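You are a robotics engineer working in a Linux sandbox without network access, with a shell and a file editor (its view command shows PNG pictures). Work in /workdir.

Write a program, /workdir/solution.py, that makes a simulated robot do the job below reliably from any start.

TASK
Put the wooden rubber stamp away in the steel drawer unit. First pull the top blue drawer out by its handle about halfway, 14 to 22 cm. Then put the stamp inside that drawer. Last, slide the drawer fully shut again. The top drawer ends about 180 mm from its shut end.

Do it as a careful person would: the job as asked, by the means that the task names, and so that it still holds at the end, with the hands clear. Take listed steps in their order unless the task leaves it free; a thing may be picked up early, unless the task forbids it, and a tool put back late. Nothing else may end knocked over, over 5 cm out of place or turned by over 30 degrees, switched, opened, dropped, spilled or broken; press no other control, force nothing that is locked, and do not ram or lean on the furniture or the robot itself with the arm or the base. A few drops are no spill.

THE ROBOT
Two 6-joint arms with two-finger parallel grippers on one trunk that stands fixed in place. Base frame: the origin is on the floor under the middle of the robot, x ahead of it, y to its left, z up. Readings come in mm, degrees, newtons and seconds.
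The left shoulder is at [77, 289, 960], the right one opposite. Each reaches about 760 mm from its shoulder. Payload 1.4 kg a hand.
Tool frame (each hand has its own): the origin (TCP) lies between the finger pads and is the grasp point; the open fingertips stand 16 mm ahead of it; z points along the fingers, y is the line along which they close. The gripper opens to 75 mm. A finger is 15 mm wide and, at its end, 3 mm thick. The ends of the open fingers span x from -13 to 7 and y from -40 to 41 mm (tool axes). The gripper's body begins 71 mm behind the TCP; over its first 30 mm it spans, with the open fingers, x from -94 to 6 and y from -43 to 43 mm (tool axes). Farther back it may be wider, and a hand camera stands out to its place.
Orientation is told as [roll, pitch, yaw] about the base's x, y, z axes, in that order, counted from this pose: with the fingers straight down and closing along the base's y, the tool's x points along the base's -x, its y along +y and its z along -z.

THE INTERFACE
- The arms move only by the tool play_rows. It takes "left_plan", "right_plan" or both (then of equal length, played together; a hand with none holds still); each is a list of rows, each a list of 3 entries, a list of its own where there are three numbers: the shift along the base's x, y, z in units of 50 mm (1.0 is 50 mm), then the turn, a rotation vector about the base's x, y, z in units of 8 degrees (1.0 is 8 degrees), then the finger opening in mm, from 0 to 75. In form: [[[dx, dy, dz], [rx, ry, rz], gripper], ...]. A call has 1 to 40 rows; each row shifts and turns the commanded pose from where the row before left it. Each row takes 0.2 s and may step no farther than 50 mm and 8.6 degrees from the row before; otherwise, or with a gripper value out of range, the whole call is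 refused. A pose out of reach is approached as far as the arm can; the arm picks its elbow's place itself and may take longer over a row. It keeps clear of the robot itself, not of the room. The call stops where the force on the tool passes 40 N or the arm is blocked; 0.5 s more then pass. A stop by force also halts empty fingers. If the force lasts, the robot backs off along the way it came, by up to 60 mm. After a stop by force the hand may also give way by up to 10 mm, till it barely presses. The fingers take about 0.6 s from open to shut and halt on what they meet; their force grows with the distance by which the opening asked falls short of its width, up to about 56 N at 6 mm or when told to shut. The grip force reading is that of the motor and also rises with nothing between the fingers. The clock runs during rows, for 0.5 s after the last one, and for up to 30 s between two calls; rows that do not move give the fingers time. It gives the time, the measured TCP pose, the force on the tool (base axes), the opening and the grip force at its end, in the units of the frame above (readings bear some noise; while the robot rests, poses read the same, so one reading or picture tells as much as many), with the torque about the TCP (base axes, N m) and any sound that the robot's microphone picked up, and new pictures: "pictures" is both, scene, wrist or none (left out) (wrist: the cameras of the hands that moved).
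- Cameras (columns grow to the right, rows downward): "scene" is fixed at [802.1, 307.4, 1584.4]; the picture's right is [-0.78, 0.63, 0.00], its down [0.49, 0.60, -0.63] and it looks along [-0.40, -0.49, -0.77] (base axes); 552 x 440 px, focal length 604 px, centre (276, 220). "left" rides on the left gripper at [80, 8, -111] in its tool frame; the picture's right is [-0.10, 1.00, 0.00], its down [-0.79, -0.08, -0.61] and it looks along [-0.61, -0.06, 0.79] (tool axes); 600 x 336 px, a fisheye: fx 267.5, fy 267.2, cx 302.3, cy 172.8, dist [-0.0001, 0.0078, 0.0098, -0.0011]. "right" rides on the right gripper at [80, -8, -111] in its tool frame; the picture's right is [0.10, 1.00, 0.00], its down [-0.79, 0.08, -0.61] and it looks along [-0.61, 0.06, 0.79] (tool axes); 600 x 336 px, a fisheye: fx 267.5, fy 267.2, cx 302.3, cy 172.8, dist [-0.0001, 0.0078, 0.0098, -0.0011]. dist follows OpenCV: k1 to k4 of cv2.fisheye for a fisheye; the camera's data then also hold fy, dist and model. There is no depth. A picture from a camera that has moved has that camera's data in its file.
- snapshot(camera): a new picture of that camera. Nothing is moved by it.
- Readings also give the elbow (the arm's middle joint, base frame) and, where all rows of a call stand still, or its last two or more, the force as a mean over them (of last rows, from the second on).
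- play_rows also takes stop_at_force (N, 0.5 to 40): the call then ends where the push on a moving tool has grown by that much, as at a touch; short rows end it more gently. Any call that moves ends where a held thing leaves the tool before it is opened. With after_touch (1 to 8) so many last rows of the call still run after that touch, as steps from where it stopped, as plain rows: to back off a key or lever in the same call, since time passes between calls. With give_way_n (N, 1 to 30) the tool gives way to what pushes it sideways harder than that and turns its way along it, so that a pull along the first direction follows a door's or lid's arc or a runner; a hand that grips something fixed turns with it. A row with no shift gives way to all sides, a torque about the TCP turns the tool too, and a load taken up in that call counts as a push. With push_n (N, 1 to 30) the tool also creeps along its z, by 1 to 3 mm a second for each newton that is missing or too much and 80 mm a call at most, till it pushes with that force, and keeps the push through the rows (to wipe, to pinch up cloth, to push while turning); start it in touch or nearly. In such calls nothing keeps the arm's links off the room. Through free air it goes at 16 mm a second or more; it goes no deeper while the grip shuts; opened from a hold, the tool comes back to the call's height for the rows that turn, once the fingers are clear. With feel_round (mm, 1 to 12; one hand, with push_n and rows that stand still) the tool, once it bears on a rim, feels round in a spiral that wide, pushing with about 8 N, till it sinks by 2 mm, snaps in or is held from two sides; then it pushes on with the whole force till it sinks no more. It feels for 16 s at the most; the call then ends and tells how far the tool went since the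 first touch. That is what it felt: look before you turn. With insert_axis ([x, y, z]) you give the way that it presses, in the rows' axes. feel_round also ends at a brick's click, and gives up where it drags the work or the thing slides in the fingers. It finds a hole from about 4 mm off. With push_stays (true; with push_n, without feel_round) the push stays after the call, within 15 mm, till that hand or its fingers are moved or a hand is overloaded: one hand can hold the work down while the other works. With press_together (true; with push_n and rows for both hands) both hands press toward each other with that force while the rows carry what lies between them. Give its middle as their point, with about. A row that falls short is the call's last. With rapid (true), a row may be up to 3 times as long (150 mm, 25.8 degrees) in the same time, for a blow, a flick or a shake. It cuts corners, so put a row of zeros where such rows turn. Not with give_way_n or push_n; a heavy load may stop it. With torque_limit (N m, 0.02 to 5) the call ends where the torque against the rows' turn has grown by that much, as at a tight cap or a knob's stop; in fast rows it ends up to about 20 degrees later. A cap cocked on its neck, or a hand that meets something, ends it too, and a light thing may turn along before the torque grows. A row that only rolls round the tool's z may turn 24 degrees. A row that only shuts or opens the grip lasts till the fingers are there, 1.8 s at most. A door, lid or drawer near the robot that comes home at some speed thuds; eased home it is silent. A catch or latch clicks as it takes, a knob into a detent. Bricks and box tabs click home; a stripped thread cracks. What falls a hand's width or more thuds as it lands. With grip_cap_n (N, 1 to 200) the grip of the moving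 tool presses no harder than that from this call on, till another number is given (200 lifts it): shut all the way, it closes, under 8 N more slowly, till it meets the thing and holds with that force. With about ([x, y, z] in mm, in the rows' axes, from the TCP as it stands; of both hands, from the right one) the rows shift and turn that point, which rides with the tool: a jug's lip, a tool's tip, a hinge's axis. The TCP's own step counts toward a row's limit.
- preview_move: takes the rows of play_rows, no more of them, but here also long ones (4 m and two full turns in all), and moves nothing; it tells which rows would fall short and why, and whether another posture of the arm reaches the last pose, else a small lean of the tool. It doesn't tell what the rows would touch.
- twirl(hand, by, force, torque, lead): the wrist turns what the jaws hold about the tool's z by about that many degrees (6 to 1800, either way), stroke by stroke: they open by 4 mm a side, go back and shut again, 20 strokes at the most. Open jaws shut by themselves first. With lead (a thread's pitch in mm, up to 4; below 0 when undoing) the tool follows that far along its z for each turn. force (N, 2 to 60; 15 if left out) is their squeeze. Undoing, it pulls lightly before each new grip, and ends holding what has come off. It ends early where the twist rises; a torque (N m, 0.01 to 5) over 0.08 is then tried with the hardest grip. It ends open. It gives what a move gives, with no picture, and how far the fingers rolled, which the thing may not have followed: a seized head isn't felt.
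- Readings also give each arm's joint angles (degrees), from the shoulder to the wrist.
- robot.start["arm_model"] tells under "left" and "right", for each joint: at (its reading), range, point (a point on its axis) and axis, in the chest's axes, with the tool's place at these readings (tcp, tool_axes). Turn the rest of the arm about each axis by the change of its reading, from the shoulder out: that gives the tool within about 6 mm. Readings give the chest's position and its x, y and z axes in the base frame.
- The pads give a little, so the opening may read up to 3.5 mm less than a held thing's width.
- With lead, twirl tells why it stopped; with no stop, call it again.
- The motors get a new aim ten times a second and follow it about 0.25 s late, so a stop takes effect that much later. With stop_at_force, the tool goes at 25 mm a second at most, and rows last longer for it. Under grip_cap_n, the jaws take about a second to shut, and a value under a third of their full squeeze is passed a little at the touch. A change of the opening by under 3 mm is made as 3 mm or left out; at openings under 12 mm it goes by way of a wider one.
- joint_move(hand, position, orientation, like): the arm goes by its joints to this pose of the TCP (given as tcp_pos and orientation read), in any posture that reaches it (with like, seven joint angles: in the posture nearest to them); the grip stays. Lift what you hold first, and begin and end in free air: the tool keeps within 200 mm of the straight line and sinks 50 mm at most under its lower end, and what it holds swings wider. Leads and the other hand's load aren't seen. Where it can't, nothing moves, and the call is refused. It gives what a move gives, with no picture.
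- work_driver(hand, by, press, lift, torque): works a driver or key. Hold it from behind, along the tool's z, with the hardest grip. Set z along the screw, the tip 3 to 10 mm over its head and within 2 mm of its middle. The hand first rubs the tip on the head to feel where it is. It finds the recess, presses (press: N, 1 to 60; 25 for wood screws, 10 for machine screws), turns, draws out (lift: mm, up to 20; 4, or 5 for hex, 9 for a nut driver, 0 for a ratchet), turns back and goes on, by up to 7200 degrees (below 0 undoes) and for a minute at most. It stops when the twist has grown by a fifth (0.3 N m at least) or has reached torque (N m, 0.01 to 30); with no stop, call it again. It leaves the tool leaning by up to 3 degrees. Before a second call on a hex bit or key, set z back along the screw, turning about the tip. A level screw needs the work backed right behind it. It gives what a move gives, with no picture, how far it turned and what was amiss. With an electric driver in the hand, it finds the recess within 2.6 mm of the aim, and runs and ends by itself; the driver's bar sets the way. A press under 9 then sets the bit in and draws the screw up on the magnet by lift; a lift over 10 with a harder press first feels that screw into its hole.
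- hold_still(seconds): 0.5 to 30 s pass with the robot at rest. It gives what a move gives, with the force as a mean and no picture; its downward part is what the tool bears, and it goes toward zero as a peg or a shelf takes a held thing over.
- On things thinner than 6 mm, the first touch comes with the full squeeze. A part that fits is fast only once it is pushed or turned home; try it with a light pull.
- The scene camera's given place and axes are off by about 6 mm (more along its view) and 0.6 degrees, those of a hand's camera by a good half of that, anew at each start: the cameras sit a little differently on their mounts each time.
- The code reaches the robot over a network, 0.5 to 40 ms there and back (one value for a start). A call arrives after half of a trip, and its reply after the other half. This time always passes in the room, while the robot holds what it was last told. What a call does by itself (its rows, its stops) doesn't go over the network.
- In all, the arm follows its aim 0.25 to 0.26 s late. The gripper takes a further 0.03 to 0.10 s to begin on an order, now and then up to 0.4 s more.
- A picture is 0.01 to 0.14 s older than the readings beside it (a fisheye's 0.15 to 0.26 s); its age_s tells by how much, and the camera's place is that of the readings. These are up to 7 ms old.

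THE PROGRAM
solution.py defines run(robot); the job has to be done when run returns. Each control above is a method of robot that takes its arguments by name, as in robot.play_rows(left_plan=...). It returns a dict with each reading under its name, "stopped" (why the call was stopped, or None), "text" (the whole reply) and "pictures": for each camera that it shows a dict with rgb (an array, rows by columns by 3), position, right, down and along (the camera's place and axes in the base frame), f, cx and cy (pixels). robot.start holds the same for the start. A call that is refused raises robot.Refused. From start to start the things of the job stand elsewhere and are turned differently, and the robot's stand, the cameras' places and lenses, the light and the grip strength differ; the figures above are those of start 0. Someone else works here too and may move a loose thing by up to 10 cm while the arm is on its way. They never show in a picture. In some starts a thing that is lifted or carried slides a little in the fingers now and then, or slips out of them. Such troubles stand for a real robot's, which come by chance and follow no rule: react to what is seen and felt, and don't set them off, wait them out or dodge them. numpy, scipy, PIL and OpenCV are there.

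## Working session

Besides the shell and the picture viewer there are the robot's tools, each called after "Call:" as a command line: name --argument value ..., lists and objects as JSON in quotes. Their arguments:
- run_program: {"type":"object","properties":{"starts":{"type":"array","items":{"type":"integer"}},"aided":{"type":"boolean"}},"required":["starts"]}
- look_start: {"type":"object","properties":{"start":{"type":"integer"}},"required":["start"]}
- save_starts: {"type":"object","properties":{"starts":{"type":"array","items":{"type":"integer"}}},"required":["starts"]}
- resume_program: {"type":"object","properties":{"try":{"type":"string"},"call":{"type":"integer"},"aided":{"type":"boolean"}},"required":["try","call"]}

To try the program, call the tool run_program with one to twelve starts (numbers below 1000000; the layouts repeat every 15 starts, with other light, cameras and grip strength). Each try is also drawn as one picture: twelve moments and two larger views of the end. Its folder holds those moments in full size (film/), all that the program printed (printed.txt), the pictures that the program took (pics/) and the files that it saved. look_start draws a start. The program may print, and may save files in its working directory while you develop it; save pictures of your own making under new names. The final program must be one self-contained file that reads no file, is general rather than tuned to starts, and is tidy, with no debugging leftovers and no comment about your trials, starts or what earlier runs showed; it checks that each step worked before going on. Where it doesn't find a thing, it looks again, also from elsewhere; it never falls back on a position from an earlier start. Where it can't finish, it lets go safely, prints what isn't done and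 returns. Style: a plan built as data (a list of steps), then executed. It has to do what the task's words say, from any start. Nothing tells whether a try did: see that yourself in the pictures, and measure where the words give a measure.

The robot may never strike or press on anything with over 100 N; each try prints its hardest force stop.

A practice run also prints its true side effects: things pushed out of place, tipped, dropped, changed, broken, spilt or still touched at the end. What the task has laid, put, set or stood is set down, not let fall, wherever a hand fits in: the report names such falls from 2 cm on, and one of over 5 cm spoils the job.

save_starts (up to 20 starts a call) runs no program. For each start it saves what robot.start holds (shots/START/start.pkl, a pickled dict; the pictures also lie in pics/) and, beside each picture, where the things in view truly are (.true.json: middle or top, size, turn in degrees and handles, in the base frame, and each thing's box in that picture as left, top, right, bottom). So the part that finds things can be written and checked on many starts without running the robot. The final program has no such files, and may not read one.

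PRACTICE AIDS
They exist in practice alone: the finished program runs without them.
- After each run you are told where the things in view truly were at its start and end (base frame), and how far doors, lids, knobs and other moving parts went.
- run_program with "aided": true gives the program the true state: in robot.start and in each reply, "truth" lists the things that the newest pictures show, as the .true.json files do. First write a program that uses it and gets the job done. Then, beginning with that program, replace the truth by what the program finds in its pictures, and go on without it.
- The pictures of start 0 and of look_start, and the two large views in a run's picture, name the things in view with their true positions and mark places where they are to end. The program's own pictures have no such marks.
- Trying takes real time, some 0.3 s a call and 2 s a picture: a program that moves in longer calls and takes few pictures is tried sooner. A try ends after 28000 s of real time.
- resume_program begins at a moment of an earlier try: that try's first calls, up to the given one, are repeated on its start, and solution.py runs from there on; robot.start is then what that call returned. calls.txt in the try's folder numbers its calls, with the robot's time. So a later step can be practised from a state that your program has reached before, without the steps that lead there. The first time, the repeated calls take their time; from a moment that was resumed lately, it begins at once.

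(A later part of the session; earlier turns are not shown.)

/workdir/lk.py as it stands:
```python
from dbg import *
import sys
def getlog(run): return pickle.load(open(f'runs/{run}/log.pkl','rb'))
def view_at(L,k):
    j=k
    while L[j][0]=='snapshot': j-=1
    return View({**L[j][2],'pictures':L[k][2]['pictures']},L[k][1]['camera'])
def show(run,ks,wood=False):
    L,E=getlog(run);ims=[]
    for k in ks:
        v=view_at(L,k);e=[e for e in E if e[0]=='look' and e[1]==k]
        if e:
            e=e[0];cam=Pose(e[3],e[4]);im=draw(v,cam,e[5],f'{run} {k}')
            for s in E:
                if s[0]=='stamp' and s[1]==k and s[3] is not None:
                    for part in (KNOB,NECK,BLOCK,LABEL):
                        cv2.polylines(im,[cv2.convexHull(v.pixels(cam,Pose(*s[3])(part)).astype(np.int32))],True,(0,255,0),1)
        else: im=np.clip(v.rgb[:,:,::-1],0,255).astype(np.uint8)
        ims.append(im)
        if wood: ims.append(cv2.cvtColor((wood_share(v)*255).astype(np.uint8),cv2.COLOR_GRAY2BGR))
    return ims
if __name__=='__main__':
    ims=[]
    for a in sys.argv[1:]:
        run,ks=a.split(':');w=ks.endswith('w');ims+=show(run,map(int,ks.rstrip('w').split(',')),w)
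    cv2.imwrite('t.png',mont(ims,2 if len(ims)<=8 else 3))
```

```bash
cd /workdir && cat q39.py && cat src/c_unit.py
```

```text
from lk import *
import sys,glob,os,time
np.set_printoptions(precision=1,suppress=True,linewidth=220)
num=r'\[\s*(-?[\d.]+)\s*,?\s+(-?[\d.]+)\s*,?\s+(-?[\d.]+)\s*\]'
def gather(run):
    L,E=getlog(run);U=cabpose(load(int(run.split('start')[1])%15)[1])
    ks=[];on=False;low=(1e9,0)
    for l in open(f'runs/{run}/trace.txt'):
        m=re.match(r'  LOOK (\d+) (\w+)',l)
        if m and not on and m[2]=='True': ks=[int(m[1])]
        if m and on: ks.append(int(m[1]))
        if 'plan_set_down' in l: on=True;goal=float(re.search(num,l)[3])
        if 'plan_push' in l: break
        m=re.search(r'(\d+) [lr] t[\d.]+ at '+num,l)
        if m and on: low=min(low,(float(m[4]),int(m[1])))
    looks={e[1]:e for e in E if e[0]=='look'}
    return dict(run=run,U=U,views=[view_at(L,k) for k in ks[:4]],first=looks[ks[0]],goal=goal,touch=tool_pose(L[low[1]][2],looks[ks[0]][2]))
def replay(D,prior):
    U=D['U'];e=D['first'];v=D['views'][0];op=e[5]
    real=U@Pose(e[3],e[4])@v.mount.inverse();shift,twist=real.p-v.tool.p,real.R@v.tool.R.T;seen=v.tool;T=[twist];sc=[]
    for v in D['views'][1:]:
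        guess=U.inverse()@Pose(v.tool.p+shift,twist@v.tool.R)@v.mount
        m=prior(UnitFit(v),guess,op,*seen.apart(v.tool));sc.append(m.score())
        real=U@m.camera@v.mount.inverse()
        if m.places_camera() and not np.any(np.greater(real.apart(v.tool),(35,11))): shift,twist,seen=real.p-v.tool.p,real.R@v.tool.R.T,v.tool
        T.append(twist)
    d=[np.degrees(np.linalg.norm(turn_between(a,b))) for a,b in zip(T,T[1:])]
    return np.r_[d,np.degrees(turn_between(T[0],T[-1]))@U.R[:,1],D['touch'].p[2]+shift[2]-D['goal'],np.mean(sc)]
def solve(fit,camera,opening,shift,degrees,slide,tries,pen):
    guess,spread=(camera,opening),np.r_[[shift]*3,[np.radians(degrees)]*3,max(slide,.01)]
    starts=[guess]+[fit.search(guess,spread,s) for s in range(tries)]
    return max((fit.polish(*s,guess,spread) for s in starts),key=lambda m:m.score()*np.exp(-pen*((fit._offset(m.camera,m.opening,guess)/spread)**2).sum()))
def cur(fit,g,op,d,a): return solve(fit,g,op,*((4,1.5,0,3) if d<130 and a<25 else (8,3,0,6)),0)
def mk(d0,da,slide,pen):
    def f(fit,g,op,d,a):
        far=max(d/130,a/25)
        return solve(fit,g,op,4 if far<1 else 8,min(d0+da*a+.002*d,3),slide,3 if far<1 else 6,pen)
    return f
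def two(deg,slide,ratio,sh=4):
    def f(fit,g,op,d,a):
        w=cur(fit,g,op,d,a);t=solve(fit,g,op,sh,deg,slide,2,0)
        return w if w.score()>ratio*t.score() or not t.places_camera() else t
    return f
V={'f':two(.5,0,1.3),'g':two(.5,3,1.3),'h':two(.35,3,1.25,5),'cur':cur,'a':mk(.4,.02,0,0),'b':mk(.4,.02,2,0),'c':mk(.4,.02,2,.01),'d':mk(.25,.015,2,.01),'e':mk(.25,.015,3,.02)}
if __name__=='__main__':
    runs=[os.path.basename(d) for p in sys.argv[2:] for d in sorted(glob.glob(f'runs/{p}*'))];names=sys.argv[1].split(',')
    out={n:[] for n in names}
    for r in runs:
        D=gather(r);print(r.ljust(16),'%2d'%(int(r.split('start')[1])%15),end=' ')
        for n in names: out[n].append(replay(D,V[n]));print(n,out[n][-1],end=' ')
        print(flush=True)
    for n in names:
        o=np.array(out[n]);print(n,'rms',np.sqrt((o**2).mean(0)),'max',np.abs(o).max(0),'mad z',np.median(np.abs(o[:,4]-np.median(o[:,4]))).round(2))
# ---------------------------------------------------------------- finding the drawer unit

LIGHT, BLUE, STEEL = range(3)


def unit_edges():
    """The unit's visible edges: (from, to, inner side, colour map, seen face, unseen face, moves)."""
    none, edges = np.zeros(3), []

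    def rectangle(middle, one, two, face, kind, moves):
        for across, along in ((one, two), (-one, two), (two, one), (-two, one)):
            edges.append((middle + across - along, middle + across + along, -unit(across), kind, face, none, moves))

    def outline(corners, moves, skipped):
        middle, half = (corners[0] + corners[1]) / 2, (corners[1] - corners[0]) / 2
        for seen, unseen in itertools.permutations((EX, -EX, EY, -EY, EZ, -EZ), 2):
            if seen @ unseen == 0 and not any(max(seen @ face, unseen @ face) > 0 for face in skipped):
                at, along = middle + (seen + unseen) * half, np.cross(seen, unseen) * half
                edges.append((at - along, at + along, -unseen, BLUE, seen, unseen, moves))

    rectangle(np.array([(SLAB_FRONT + SLAB_BACK) / 2, 0, TOP_Z]), EX * (SLAB_FRONT - SLAB_BACK) / 2,
              EY * SLAB_HALF, EZ, LIGHT, False)
    lip = np.array([SLAB_FRONT, 0, SLAB_Z])
    edges.append((lip - EY * FRONT_HALF, lip + EY * FRONT_HALF, EZ, LIGHT, EX, none, False))
    rim = np.array([FRONT_U, 0, PANEL_TOP])
    edges.append((rim - EY * FRONT_HALF, rim + EY * FRONT_HALF, -EX, LIGHT, unit(EX), -EZ, True))
    outline(unit_boxes(0)[2], True, [-EZ])
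    outline(unit_boxes(0)[3], False, [EZ])
    for label_z, bar_z in ((LABEL_Z, BAR_Z), (MID_LABEL_Z, MID_BAR_Z), (LOW_LABEL_Z, LOW_BAR_Z)):
        moves = bar_z == BAR_Z
        rectangle(np.array([FRONT_U, 0, label_z]), EY * LABEL_HALF_V, EZ * LABEL_HALF_Z, EX, LIGHT, moves)
        bars = [((0, 12 - BAR_HALF, bar_z), (0, BAR_HALF - 12, bar_z))]
        bars += [((FRONT_U + 6, v, bar_z), (-12, v, bar_z)) for v in (-BAR_HALF, BAR_HALF)]
        for ends in np.array(bars, float):
            edges += [(*ends, none, STEEL, none, none, moves), (*ends[::-1], none, STEEL, none, none, moves)]
    return edges


class EdgePoints:
    """Points along the unit's edges that a view shows, with their pixels and inward normals."""

    def __init__(self, view, camera, opening, spacing):
        parts = []
        for start, end, inner, kind, seen, unseen, moves in unit_edges():
            if moves and kind == LIGHT and unseen.any() and opening < 40:
                continue
            start, end = start + EX * opening * moves, end + EX * opening * moves
            sight = unit(camera.p - (start + end) / 2)
            if (seen.any() and sight @ seen < 0.04) or (unseen.any() and sight @ unseen > 0):
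                continue
            length = np.linalg.norm(end - start)
            shares = (np.arange(60) + 0.5) / 60
            line = start + shares[:, None] * (end - start)
            pixels = view.pixels(camera, line)
            run = np.r_[0, np.cumsum(np.minimum(np.linalg.norm(np.diff(pixels, axis=0), axis=1), 60))]
            count = int(np.clip(run[-1] / spacing, 2, 60))
            points = start + np.interp((np.arange(count) + 0.5) / count * run[-1], run, shares)[:, None] * (end - start)
            along = np.tile((end - start) / length, (count, 1))
            inward = np.tile(inner, (count, 1))
            if kind == STEEL:
                inward = unit(np.cross(along, points - camera.p))
                points = points - BAR_RADIUS * inward
            parts.append(np.c_[points, along, inward, np.full(count, kind), np.full(count, moves)])
        table = np.vstack(parts) if parts else np.zeros((0, 11))
        points = table[:, :3]
        pixels = view.pixels(camera, points)
        keep = view.shows(pixels) & ((points - camera.p) @ camera.R[:, 2] > 10)
        for low, high in unit_boxes(opening) + well_walls(opening) + [well_floor(opening)]:
            keep &= ray_box(camera.p, points - camera.p, low + 0.5, high - 0.5)[0] > 1
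        table = table[keep]
        self.points, self.pixels = points[keep], pixels[keep]
        self.kind, self.moves = table[:, 9].astype(int), table[:, 10] > 0
        along = unit(view.pixels(camera, self.points + table[:, 3:6]) - self.pixels)
        inward = view.pixels(camera, self.points + table[:, 6:9]) - self.pixels
        across = along[:, ::-1] * (1, -1)
        self.normals = across * np.sign((across * inward).sum(1))[:, None]


class Match(collections.namedtuple("Match", "camera opening fitting moves")):
    """A fit's result: for each edge point, how well it fits (0 to 1) and whether it is on the top drawer."""

    def score(self, points=slice(None)):
        """The number of points that fit, times their share."""
        return self.fitting[points].sum() ** 2 / max(len(self.fitting[points]), 1)

    def share(self, points=slice(None)):
        return self.fitting[points].sum() / max(len(self.fitting[points]), 1)

    def places_camera(self):
        return self.score() > 18 and self.share() > 0.4

    def _shows(self, points):
        return self.score(points) > 3 and self.share(points) > 0.25

    def shows_drawer(self):
        return self.places_camera() and self._shows(self.moves)

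    def measures_opening(self):
        return self.shows_drawer() and self._shows(~self.moves)


class UnitFit:
    """Fits the camera's pose in the unit's frame, and the drawer's opening, to the edges in a view."""

    def __init__(self, view):
        self.view = view
        self.maps = np.dstack([view.light / 0.35, np.clip(view.blue_green, -0.1, 0.35) / 0.25,
                               -np.clip(view.green_red + 0.5 * view.blue_green, 0, 0.6) / 0.25])
        self.slopes = {}

    def _slopes(self, blur):
        """Column and row slopes of each map, scaled so that a clear step gives about one."""
        if blur not in self.slopes:
            smooth = cv2.GaussianBlur(self.maps, (0, 0), blur) * (2.5 * (blur ** 2 + 1) ** 0.5)
            inside = cv2.erode(self.view.usable, np.ones((3, 3), np.uint8))[..., None]
            self.slopes[blur] = [cv2.Sobel(smooth, cv2.CV_32F, *order, scale=1 / 8) * inside
                                 for order in ((1, 0), (0, 1))]
        return self.slopes[blur]

    def _response(self, edges, pixels, blur):
        """How clearly the expected step shows at pixels (..., points, 2)."""
        index = np.arange(len(edges.kind))
        across, down = (sample(slope, pixels)[..., index, edges.kind] for slope in self._slopes(blur))
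        normal_x, normal_y = edges.normals.T
        return across * normal_x + down * normal_y - 0.5 * np.abs(across * normal_y - down * normal_x)

    def _pivot(self, camera):
        return camera.p if self.view.mount is None else (camera @ self.view.mount.inverse()).p

    def _shifted_pixels(self, edges, camera, steps):
        """Pixels of the edge points for each of many steps of (shift, turn, opening)."""
        pivot, turns = self._pivot(camera), turn(steps[:, 3:6])
        places = turns @ (camera.p - pivot) + pivot + steps[:, :3]
        points = edges.points + (steps[:, 6:] * edges.moves)[..., None] * EX
        return self.view.project((points - places[:, None]) @ (turns @ camera.R))

    def _offset(self, camera, opening, guess):
        shift = self._pivot(camera) - self._pivot(guess[0])
        return np.r_[shift, turn_between(guess[0].R, camera.R), opening - guess[1]]

    def search(self, guess, spread, seed):
        """A random search that narrows in on the best match, from blurred maps to sharp ones."""
        random = np.random.default_rng(seed)
        camera, opening = guess
        scatter = np.diag(spread ** 2)
        for blur in (7, 7, 5, 5, 3, 3, 2, 2)[2 * (seed % 3):]:
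            edges = EdgePoints(self.view, camera, opening, 12)
            if len(edges.kind) < 10:
                break
            steps = random.multivariate_normal(np.zeros(7), scatter, 700)
            steps[0] = 0
            match = np.tanh(np.maximum(self._response(edges, self._shifted_pixels(edges, camera, steps), blur), 0))
            stray = (((steps + self._offset(camera, opening, guess)) / spread) ** 2).sum(1)
            best = steps[np.argsort(0.002 * stray - match.mean(1))[:25]]
            step = best[:8].mean(0)
            scatter = 0.75 * np.cov(best.T) + 0.15 * scatter
            camera, opening = camera.nudged(step, self._pivot(camera)), opening + step[6]
        return camera, opening

    def matches(self, edges, reach):
        """For each edge point, how far along its normal the picture's edge lies, and how clear it is."""
        offsets = np.arange(-reach, reach + 0.25, 0.5)
        response = self._response(edges, edges.pixels + offsets[:, None, None] * edges.normals, 1)
        best = (np.tanh(response / 2) * np.exp(-0.5 * (offsets[:, None] / reach) ** 2)).argmax(0)
        index = np.arange(len(best))
        for _ in range(3):
            near = np.clip(best + np.array([[0], [-1], [1]]), 0, len(offsets) - 1)
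            best = near[response[near, index].argmax(0), index]
        clear = np.clip((response[best, index] - 0.15) / 0.45, 0, 1) * (np.abs(offsets[best]) < reach)
        return offsets[best], clear

    def polish(self, camera, opening, guess, spread):
        """Least squares on the nearest edges."""
        probes = np.diag([0.5, 0.5, 0.5, 0.002, 0.002, 0.002, 0.5])
        for reach in (6, 5, 4, 3, 3, 3):
            edges = EdgePoints(self.view, camera, opening, 6)
            if len(edges.kind) < 10:
                return Match(camera, opening, 0.0 * edges.kind, edges.moves)
            offsets, clear = self.matches(edges, reach)
            moved = self._shifted_pixels(edges, camera, probes) - edges.pixels
            slopes = (moved * edges.normals).sum(-1).T / np.diag(probes)
            step = np.zeros(7)
            for _ in range(4):
                weights = 0.3 * clear / (1 + ((offsets - slopes @ step) / (reach / 3)) ** 2) ** 2
                system = (slopes.T * weights) @ slopes + np.diag(spread ** -2.0)
                pull = slopes.T @ (weights * offsets) - self._offset(camera, opening, guess) / spread ** 2
                step = np.linalg.solve(system, pull)
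            camera, opening = camera.nudged(step, self._pivot(camera)), opening + step[6]
        return Match(camera, opening, clear * np.exp(-0.5 * ((offsets - slopes @ step) / 1.2) ** 2), edges.moves)

    def scan(self, camera):
        """The opening at which the top drawer's edges show best from this camera pose."""
        def clearness(opening):
            edges = EdgePoints(self.view, camera, opening, 12)
            return np.tanh(np.maximum(self._response(edges, edges.pixels, 2), 0)) @ edges.moves

        return max(np.arange(0, 280, 4.0), key=clearness)

    def solve(self, camera, opening, shift, degrees, slide, tries=3):
        """The best fit near a guess that may be off by about `shift`, `degrees` and `slide`."""
        guess, spread = (camera, opening), np.r_[[shift] * 3, [np.radians(degrees)] * 3, max(slide, 0.01)]
        starts = [guess] + [self.search(guess, spread, seed) for seed in range(tries)]
        return max((self.polish(*start, guess, spread) for start in starts), key=Match.score)
```

```bash
cd /workdir && cat src/k_job.py
```

```text
# ---------------------------------------------------------------- looking

def survey(cell):
    """Finds the unit and what stands on it; where it isn't seen, the hands look from other places."""
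    for yaw, tilt in ((None, None), (0, 20), (35, 15), (-35, 15)):
        if yaw is not None:
            for hand in cell.hands:
                hand.line(Pose((*hand.command.p[:2], 1070), hand.command.R), 25)
                axes = turn_deg(EZ, yaw) @ turn_deg(EY, -tilt) @ TOOL_DOWN
                hand.line(Pose((330, 0.75 * hand.arm.base[1], 1070), axes), 25, rest=1)
        views = [cell.view(camera) for camera in ("scene",) + HANDS]
        found = find_unit(views)
        if found:
            break
    else:
        raise Failure("the drawer unit isn't seen")
    cell.unit, sightings = found
    cameras = {view.name: camera for view, camera, _ in sightings}
    cell.scene_camera = cameras.get("scene", cell.unit.inverse() @ views[0].camera)
    cell.clutter.add(views[0], cell.scene_camera)
    for hand, view in zip(cell.hands, views[1:]):
        if hand.name in cameras:
            hand.learn(view, cameras[hand.name])
            cell.clutter.add(view, cameras[hand.name])
    cell.stamp = find_stamp(views[0], cell.scene_camera, cell.opening)


def drawer_floor(cell):
    """Points on the part of the drawer's floor that is out."""
    us = np.linspace(SLAB_FRONT + 30, max(WELL_FRONT + cell.opening - 20, SLAB_FRONT + 40), 3)
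    return plane_grid(us, np.linspace(-165, 165, 7)).reshape(-1, 3) + FLOOR_Z * EZ


def unit_top(back):
    """Points on the unit's top, from its front edge to `back`."""
    return plane_grid(np.linspace(back, SLAB_FRONT, 4), np.linspace(-200, 200, 5)).reshape(-1, 3) + TOP_Z * EZ


def look_over(cell, targets, avoid, **options):
    """Takes a hand to where it sees the points `targets`, away from the places `avoid`, and looks."""
    hand, pose = plan_view(cell, targets, avoid)
    cell.employ(hand)
    hand.travel(hand.aim(pose), hand.width)
    return cell.look(hand, **options)


def around(place):
    """Points round a place, just over the unit's top or its drawer's floor."""
    level = FLOOR_Z if place[0] > SLAB_FRONT else TOP_Z
    return place * (1, 1, 0) + np.vstack([ring(radius, level + 35, 6) for radius in (20, 45, 90)])


def locate_stamp(cell, near):
    """Finds the stamp with the fixed camera, or else with a hand: first at the place `near`, then in others."""
    cell.stamp, places, glimpse = cell.look_for_stamp(), [], None
    for area in (around(near), unit_top(-330), drawer_floor(cell), unit_top(-450), drawer_floor(cell), unit_top(-250)):
        if cell.stamp:
            return
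        view, camera, _ = look_over(cell, around(glimpse.pose.p) if glimpse else area, places)
        places.append(camera.p)
        sighting = find_stamp(view, camera, cell.opening)
        cell.stamp = sighting if sighting and (glimpse or sighting.share_seen > 0.6) else None
        glimpse = sighting
    if not cell.stamp:
        raise Failure("the stamp isn't seen on the unit or in its drawer")


# ---------------------------------------------------------------- the drawer

def approach_handle(cell, plan, width):
    """Brings the fingers down to the handle in stages, looking and planning anew before each; gives the grip."""
    grip = plan(cell)
    hand = grip.hand
    cell.employ(hand)
    high = grip_pose(grip, cell.opening, back=125)
    roomy = hand.pose_margins(high.p[None], high.R[None], width, cell.obstacles(), 20.0)[0] > 0.8
    hand.travel(hand.aim(high if roomy else grip_pose(grip, cell.opening, back=70)), width)
    seen = False
    for back in (70, 35)[not roomy:] + (0,):
        seen |= cell.look(hand, 3.0 * (cell.opening > 0), Match.shows_drawer)[2]
        if back == 0 and not seen:
            raise Failure("the handle isn't seen")
        grip = plan(cell, like=grip)
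        hand.settle(grip_pose(grip, cell.opening, back), 2.5 if back == 0 else 5.0)
    return grip


def draw_drawer(cell, hand, target, offset, lean=0.0):
    """Leads the hand along the runners; the handle is `offset` mm behind the TCP while the arm bears no load."""
    outward, axes = cell.unit.R[:, 0], turn_deg(cell.unit.R[:, 1], lean) @ hand.command.R
    for _ in range(4):
        missing = target - cell.opening
        if abs(missing) < 4:
            break
        before = cell.opening
        stopped = hand.line(Pose(hand.command.p + missing * outward, axes), 14)
        cell.opening = max(0.0, hand.pose().p[0] - offset - STRETCH * np.sign(missing))
        if stopped == OUT_OF_REACH:
            break
        if stopped or (abs(missing) > 35 and abs(cell.opening - before) < 5):
            raise Failure(f"the drawer doesn't move ({stopped or 'the hand stays behind'})")


def swing(cell, hand, degrees):
    """Swings the fingers about the wrist, outward for degrees above 0; gives how far they went."""
    before, step = hand.pose().p[0], np.r_[np.zeros(3), -np.radians(degrees) * cell.unit.R[:, 1]]
    hand.line(hand.command.nudged(step, hand.command(hand.arm.centre)), 3)
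    return hand.pose().p[0] - before


def hook_drawer(cell, hook):
    """Pulls with one finger; where the wrist can come no nearer to the stand, the finger swings on."""
    hand = hook.hand
    cell.look(hand, 4.0, Match.shows_drawer)
    hand.move(grip_pose(hook, cell.opening), 5)
    draw_drawer(cell, hand, hook.reach, HOOKED, -WRIST_YIELD)
    for _ in range(5):
        gain = swing(cell, hand, 1.7) if cell.opening < PULL_ENOUGH else 0.0
        cell.opening += gain
        if gain < 2.5:
            break
    hand.relax()
    swing(cell, hand, -1.7)


def open_drawer(cell):
    """Pulls with the handle gripped; where the stand leaves no room for that, one finger pulls the rest."""
    if cell.cramped and cell.opening < PULL_RANGE[0]:
        shut_drawer(cell)
    grip = approach_handle(cell, plan_pull, AROUND_BAR)
    hand = grip.hand
    hand.grip(SHUT)
    if abs(hand.gap() - 2 * BAR_RADIUS) > 4:
        raise Failure("the fingers missed the handle")
    offset = hand.pose().p[0] - cell.opening
    draw_drawer(cell, hand, grip.reach, offset)
    hand.relax()
    if abs(hand.gap() - 2 * BAR_RADIUS) > 4:
        raise Failure("the handle slipped from the fingers")
    hand.grip(AROUND_BAR)
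    hook = plan_hook(cell, grip) if cell.opening < PULL - 12 else None
    cell.cramped = hand if hook else None
    if hook:
        hook_drawer(cell, hook)
    back_off(cell, hand)


def drawer_is_half_out(cell):
    """Measures the opening from above, and notes what lies in the drawer."""
    places = []
    for _ in range(3):
        view, camera, found = look_over(cell, drawer_floor(cell), places,
                                        slide=10.0 + 30.0 * len(places), enough=Match.measures_opening)
        places.append(camera.p)
        if found:
            cell.floor.add(view, camera, cell.opening)
            return PULL_RANGE[0] < cell.opening < PULL_RANGE[1]
    return False


def push_drawer(cell, push, last):
    """Leads the shut fingers inward till their command is at the opening `last`; gives why they stopped, or None."""
    way = [grip_pose(push._replace(out=PUSHING, lean=push_lean(push.lean, cell.opening - opening)), opening)
           for opening in np.linspace(cell.opening + 8, last, 12)]
    return push.hand.trace(way, 13)


def nudge_drawer(cell, push):
    """Pushes the drawer part way in by its rim, which makes room at the handle."""
    hand, first = push.hand, cell.opening
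    push_drawer(cell, push, push.reach)
    cell.opening = min(hand.pose().p[0] - FRONT_U, first)
    hand.line(Pose(hand.read().p + 18 * cell.unit.R[:, 0], hand.command.R), 8)
    hand.line(hand.command.shifted(45 * EZ), 16)
    cell.look(hand, 8.0, Match.measures_opening)
    if cell.opening > first - 20:
        raise Failure("the drawer doesn't go in")


def shut_drawer(cell):
    """Pushes on the handle with shut fingers, and eases the drawer home till the hand stalls."""
    push = approach_handle(cell, plan_push, SHUT)
    while push.bar == RIM:
        nudge_drawer(cell, push)
        push = approach_handle(cell, plan_push, SHUT)
    hand, first, inward = push.hand, cell.opening, -cell.unit.R[:, 0]
    stopped = push_drawer(cell, push, min(first, 10))
    for _ in range(9):
        before = hand.pose().p[0]
        cell.opening = float(np.clip(before - PUSHED_AT, 0, first))
        length, step = (8, 0.35) if cell.opening < 26 else (cell.opening - 19, 6)
        stopped = stopped or hand.line(hand.command.shifted(inward * length), step)
        if stopped or (before - hand.pose().p[0] < 2.5 and hand.read().apart(hand.command)[0] > 15):
            break
    hand.line(Pose(hand.read().p - 14 * inward + 5 * EZ, hand.command.R), 8)
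    back_off(cell, hand)


def drawer_is_shut(cell):
    front = np.array([(0, v, z) for v in (-150, 0, 150) for z in (BAR_Z, TOP_Z)], float)
    found, places = cell.look(cell.worker, 8.0, Match.measures_opening)[2], []
    while not found and len(places) < 2:
        _, camera, found = look_over(cell, front + 20 * EX, places, slide=30.0, enough=Match.measures_opening)
        places.append(camera.p)
    return found and cell.opening < 5


# ---------------------------------------------------------------- the stamp

def reach_stamp(cell):
    """Brings a hand round the knob, with a look before each stage; None if the knob isn't between the fingers."""
    hand, axes = plan_pick(cell, cell.stamp)
    cell.employ(hand)
    stages = pick_way(cell.stamp, pick_pose(cell.stamp, axes))
    hand.travel(hand.aim(stages[0]), pick_width(cell.stamp))
    for stage in range(1, len(stages)):
        view, camera, _ = cell.look(hand)
        expected, cell.stamp = cell.stamp, find_stamp(view, camera, cell.opening)
        if not cell.stamp or cell.stamp.rest != expected.rest or cell.stamp.pose.apart(expected.pose)[0] > 18:
            return None
        hand.settle(pick_way(cell.stamp, pick_pose(cell.stamp, axes))[stage], 4.0)
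    view, camera, _ = cell.look(hand)
    pose, overlap = follow_stamp(view, camera, cell.stamp.pose)
    if overlap < 0.6 or pose.apart(cell.stamp.pose)[0] > 14:
        cell.stamp = None
        return None
    cell.stamp = cell.stamp._replace(pose=pose)
    return hand if hand.settle(pick_pose(cell.stamp, axes), 2.5) < 8 else None


def take_stamp(cell):
    """Grips the stamp by its knob; gives the hand that holds it."""
    near = cell.stamp.pose.p if cell.stamp else unit_top(-330).mean(0)
    cell.stamp = None
    for _ in range(5):
        if not cell.stamp:
            locate_stamp(cell, near)
        near = cell.stamp.pose.p
        hand = reach_stamp(cell)
        if hand:
            hand.grip(SHUT)
            if holds_knob(hand):
                hand.held, hand.trail = hand.pose().inverse() @ cell.stamp.pose, []
                return hand
            cell.stamp = None
        back_off(cell, cell.worker)
    raise Failure("the stamp couldn't be gripped")


def holds_knob(hand):
    return 2 * KNOB_RADIUS - 9 < hand.gap() < 2 * KNOB_RADIUS + 4


def watch_stamp(cell, hand):
    """Corrects the hand's pose, and notes how the stamp sits in the fingers now."""
    view, camera, _ = cell.look(hand)
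    if hand.gap() < 8:
        raise Failure("the stamp slipped from the fingers")
    tool = hand.pose()
    sights = (tool @ hand.held)(STAMP_POINTS) - camera.p
    if all(ray_box(camera.p, sights, *wall)[0].min() > 1 for wall in well_walls(cell.opening)):
        pose, overlap = follow_stamp(view, camera, tool @ hand.held)
        if overlap > 0.65:
            hand.held = tool.inverse() @ pose


def stamp_bottom(hand):
    return (hand.pose() @ hand.held)(STAMP_POINTS)[:, 2].min()


def lower_onto(hand, support_z):
    """Lowers the held stamp till it bears on a level surface, and takes the load off the arm."""
    def height():
        return stamp_bottom(hand) - support_z

    def lag():
        return hand.read().p[2] - hand.command.p[2]

    stopped = height() > 20 and hand.line(hand.command.shifted((16 - height()) * EZ), 10)
    free_lag = np.clip(lag(), 1, 5)
    for _ in range(9):
        if stopped or height() < -12 or lag() - free_lag > (3 if height() < 8 else 6):
            break
        stopped = hand.line(hand.command.shifted(-4 * EZ), 3)
    hand.relax()
    hand.held = None


def stow_stamp(cell):
    hand = take_stamp(cell)
    level = hand.pose().R
    lift = TOP_Z + CARRY_ABOVE - cell.stamp.pose(STAMP_POINTS)[:, 2].min()
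    cell.stamp = None
    hand.settle(hand.pose().shifted((lift + 4) * EZ), 7.0)
    watch_stamp(cell, hand)
    goal, _, margin = plan_set_down(cell, hand, hand.held, level)
    if margin < 0:
        raise Failure("no room for the hand in the drawer")
    hand.trail = plan_carry(cell, hand, goal.shifted((TOP_Z + CARRY_ABOVE + 4 - FLOOR_Z) * EZ))
    hand.check(hand.trace(hand.trail, 18))
    for rise in (150, 80, 25):
        watch_stamp(cell, hand)
        hand.settle(goal.shifted(rise * EZ), 5.0)
    lower_onto(hand, FLOOR_Z)
    back_off(cell, hand)


def stamp_is_in_drawer(cell):
    view, camera, _ = cell.look(cell.worker)
    cell.stamp = find_stamp(view, camera, cell.opening)
    if not cell.stamp:
        locate_stamp(cell, cell.worker.pose().p)
    return cell.stamp.in_drawer


# ---------------------------------------------------------------- letting go

def back_off(cell, hand):
    """Opens the fingers and draws them clear of the handle or the stamp."""
    pose = hand.pose()
    if pose.p[0] > cell.opening + FRONT_U:
        ahead = (np.array([cell.opening, pose.p[1], BAR_Z]) - pose.p) @ pose.R[:, 2]
        width, way, length = AROUND_BAR, -pose.R[:, 2], 50 - ahead
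    elif pose.p[0] > SLAB_FRONT:
        width, way, length = OFF_KNOB, EZ, TOP_Z + 60 - pose.p[2]
    else:
        width, way, length = ROUND_KNOB, EZ, TOP_Z + 115 - pose.p[2]
    if length > 10:
        if hand.width < width and hand.gap() > 5:
            hand.grip(width)
        hand.line(hand.read().shifted(cell.unit.R @ way * length), 16)


def let_go(cell):
    """Draws the hand clear. A held stamp is set down first: in the drawer if it is inside, else where it was taken."""
    hand = cell.worker
    if hand is None:
        return
    hand.relax()
    if hand.held is not None and hand.gap() > 8:
        if hand.trail and stamp_bottom(hand) > PANEL_TOP - 30:
            nearest = np.argmin([hand.pose().apart(pose)[0] for pose in hand.trail])
            hand.trace([hand.pose()] + hand.trail[nearest::-1], 15)
        lower_onto(hand, TOP_Z if hand.pose().p[0] < SLAB_FRONT else FLOOR_Z)
    hand.held = None
    back_off(cell, hand)


def clear_hands(cell):
    for hand in cell.hands:
        hand.park()


def hands_are_clear(cell):
    return all(hand.parked for hand in cell.hands)


# ---------------------------------------------------------------- the plan

Step = collections.namedtuple("Step", "goal act check tries needs_last")

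PLAN = [
    Step("find the drawer unit", survey, lambda cell: cell.unit is not None, tries=1, needs_last=False),
    Step("pull the top drawer half out", open_drawer, drawer_is_half_out, tries=4, needs_last=False),
    Step("put the stamp in the drawer", stow_stamp, stamp_is_in_drawer, tries=6, needs_last=True),
    Step("slide the drawer shut", shut_drawer, drawer_is_shut, tries=3, needs_last=False),
    Step("take the hands clear", clear_hands, hands_are_clear, tries=2, needs_last=False),
]


def attempt(cell, goal, action):
    """Gives what the action gives; after a failure it lets go and gives None."""
    for act in (action, let_go):
        try:
            return act(cell)
        except (Failure, cell.robot.Refused) as trouble:
            print(f"{goal}: {trouble}")
    return None


def work_through(cell, plan):
    """Repeats each step till its check passes, going back where the one before has come undone; gives what is left."""
    index, tried = 0, collections.Counter()
    while index < len(plan) and tried[index] < plan[index].tries:
        step = plan[index]
        tried[index] += 1
        attempt(cell, step.goal, step.act)
        if attempt(cell, step.goal, step.check):
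            index += 1
        elif step.needs_last and not attempt(cell, step.goal, plan[index - 1].check):
            index -= 1
    return plan[index:]


def run(robot):
    cell = Cell(robot)
    undone = work_through(cell, PLAN)
    if len(undone) > 1 and cell.unit is not None:
        undone = undone[:-1] + work_through(cell, PLAN[-1:])
    if undone:
        print("Not done: " + "; ".join(step.goal for step in undone) + ".")
    else:
        print("The stamp is in the top drawer, and the drawer is shut.")
```

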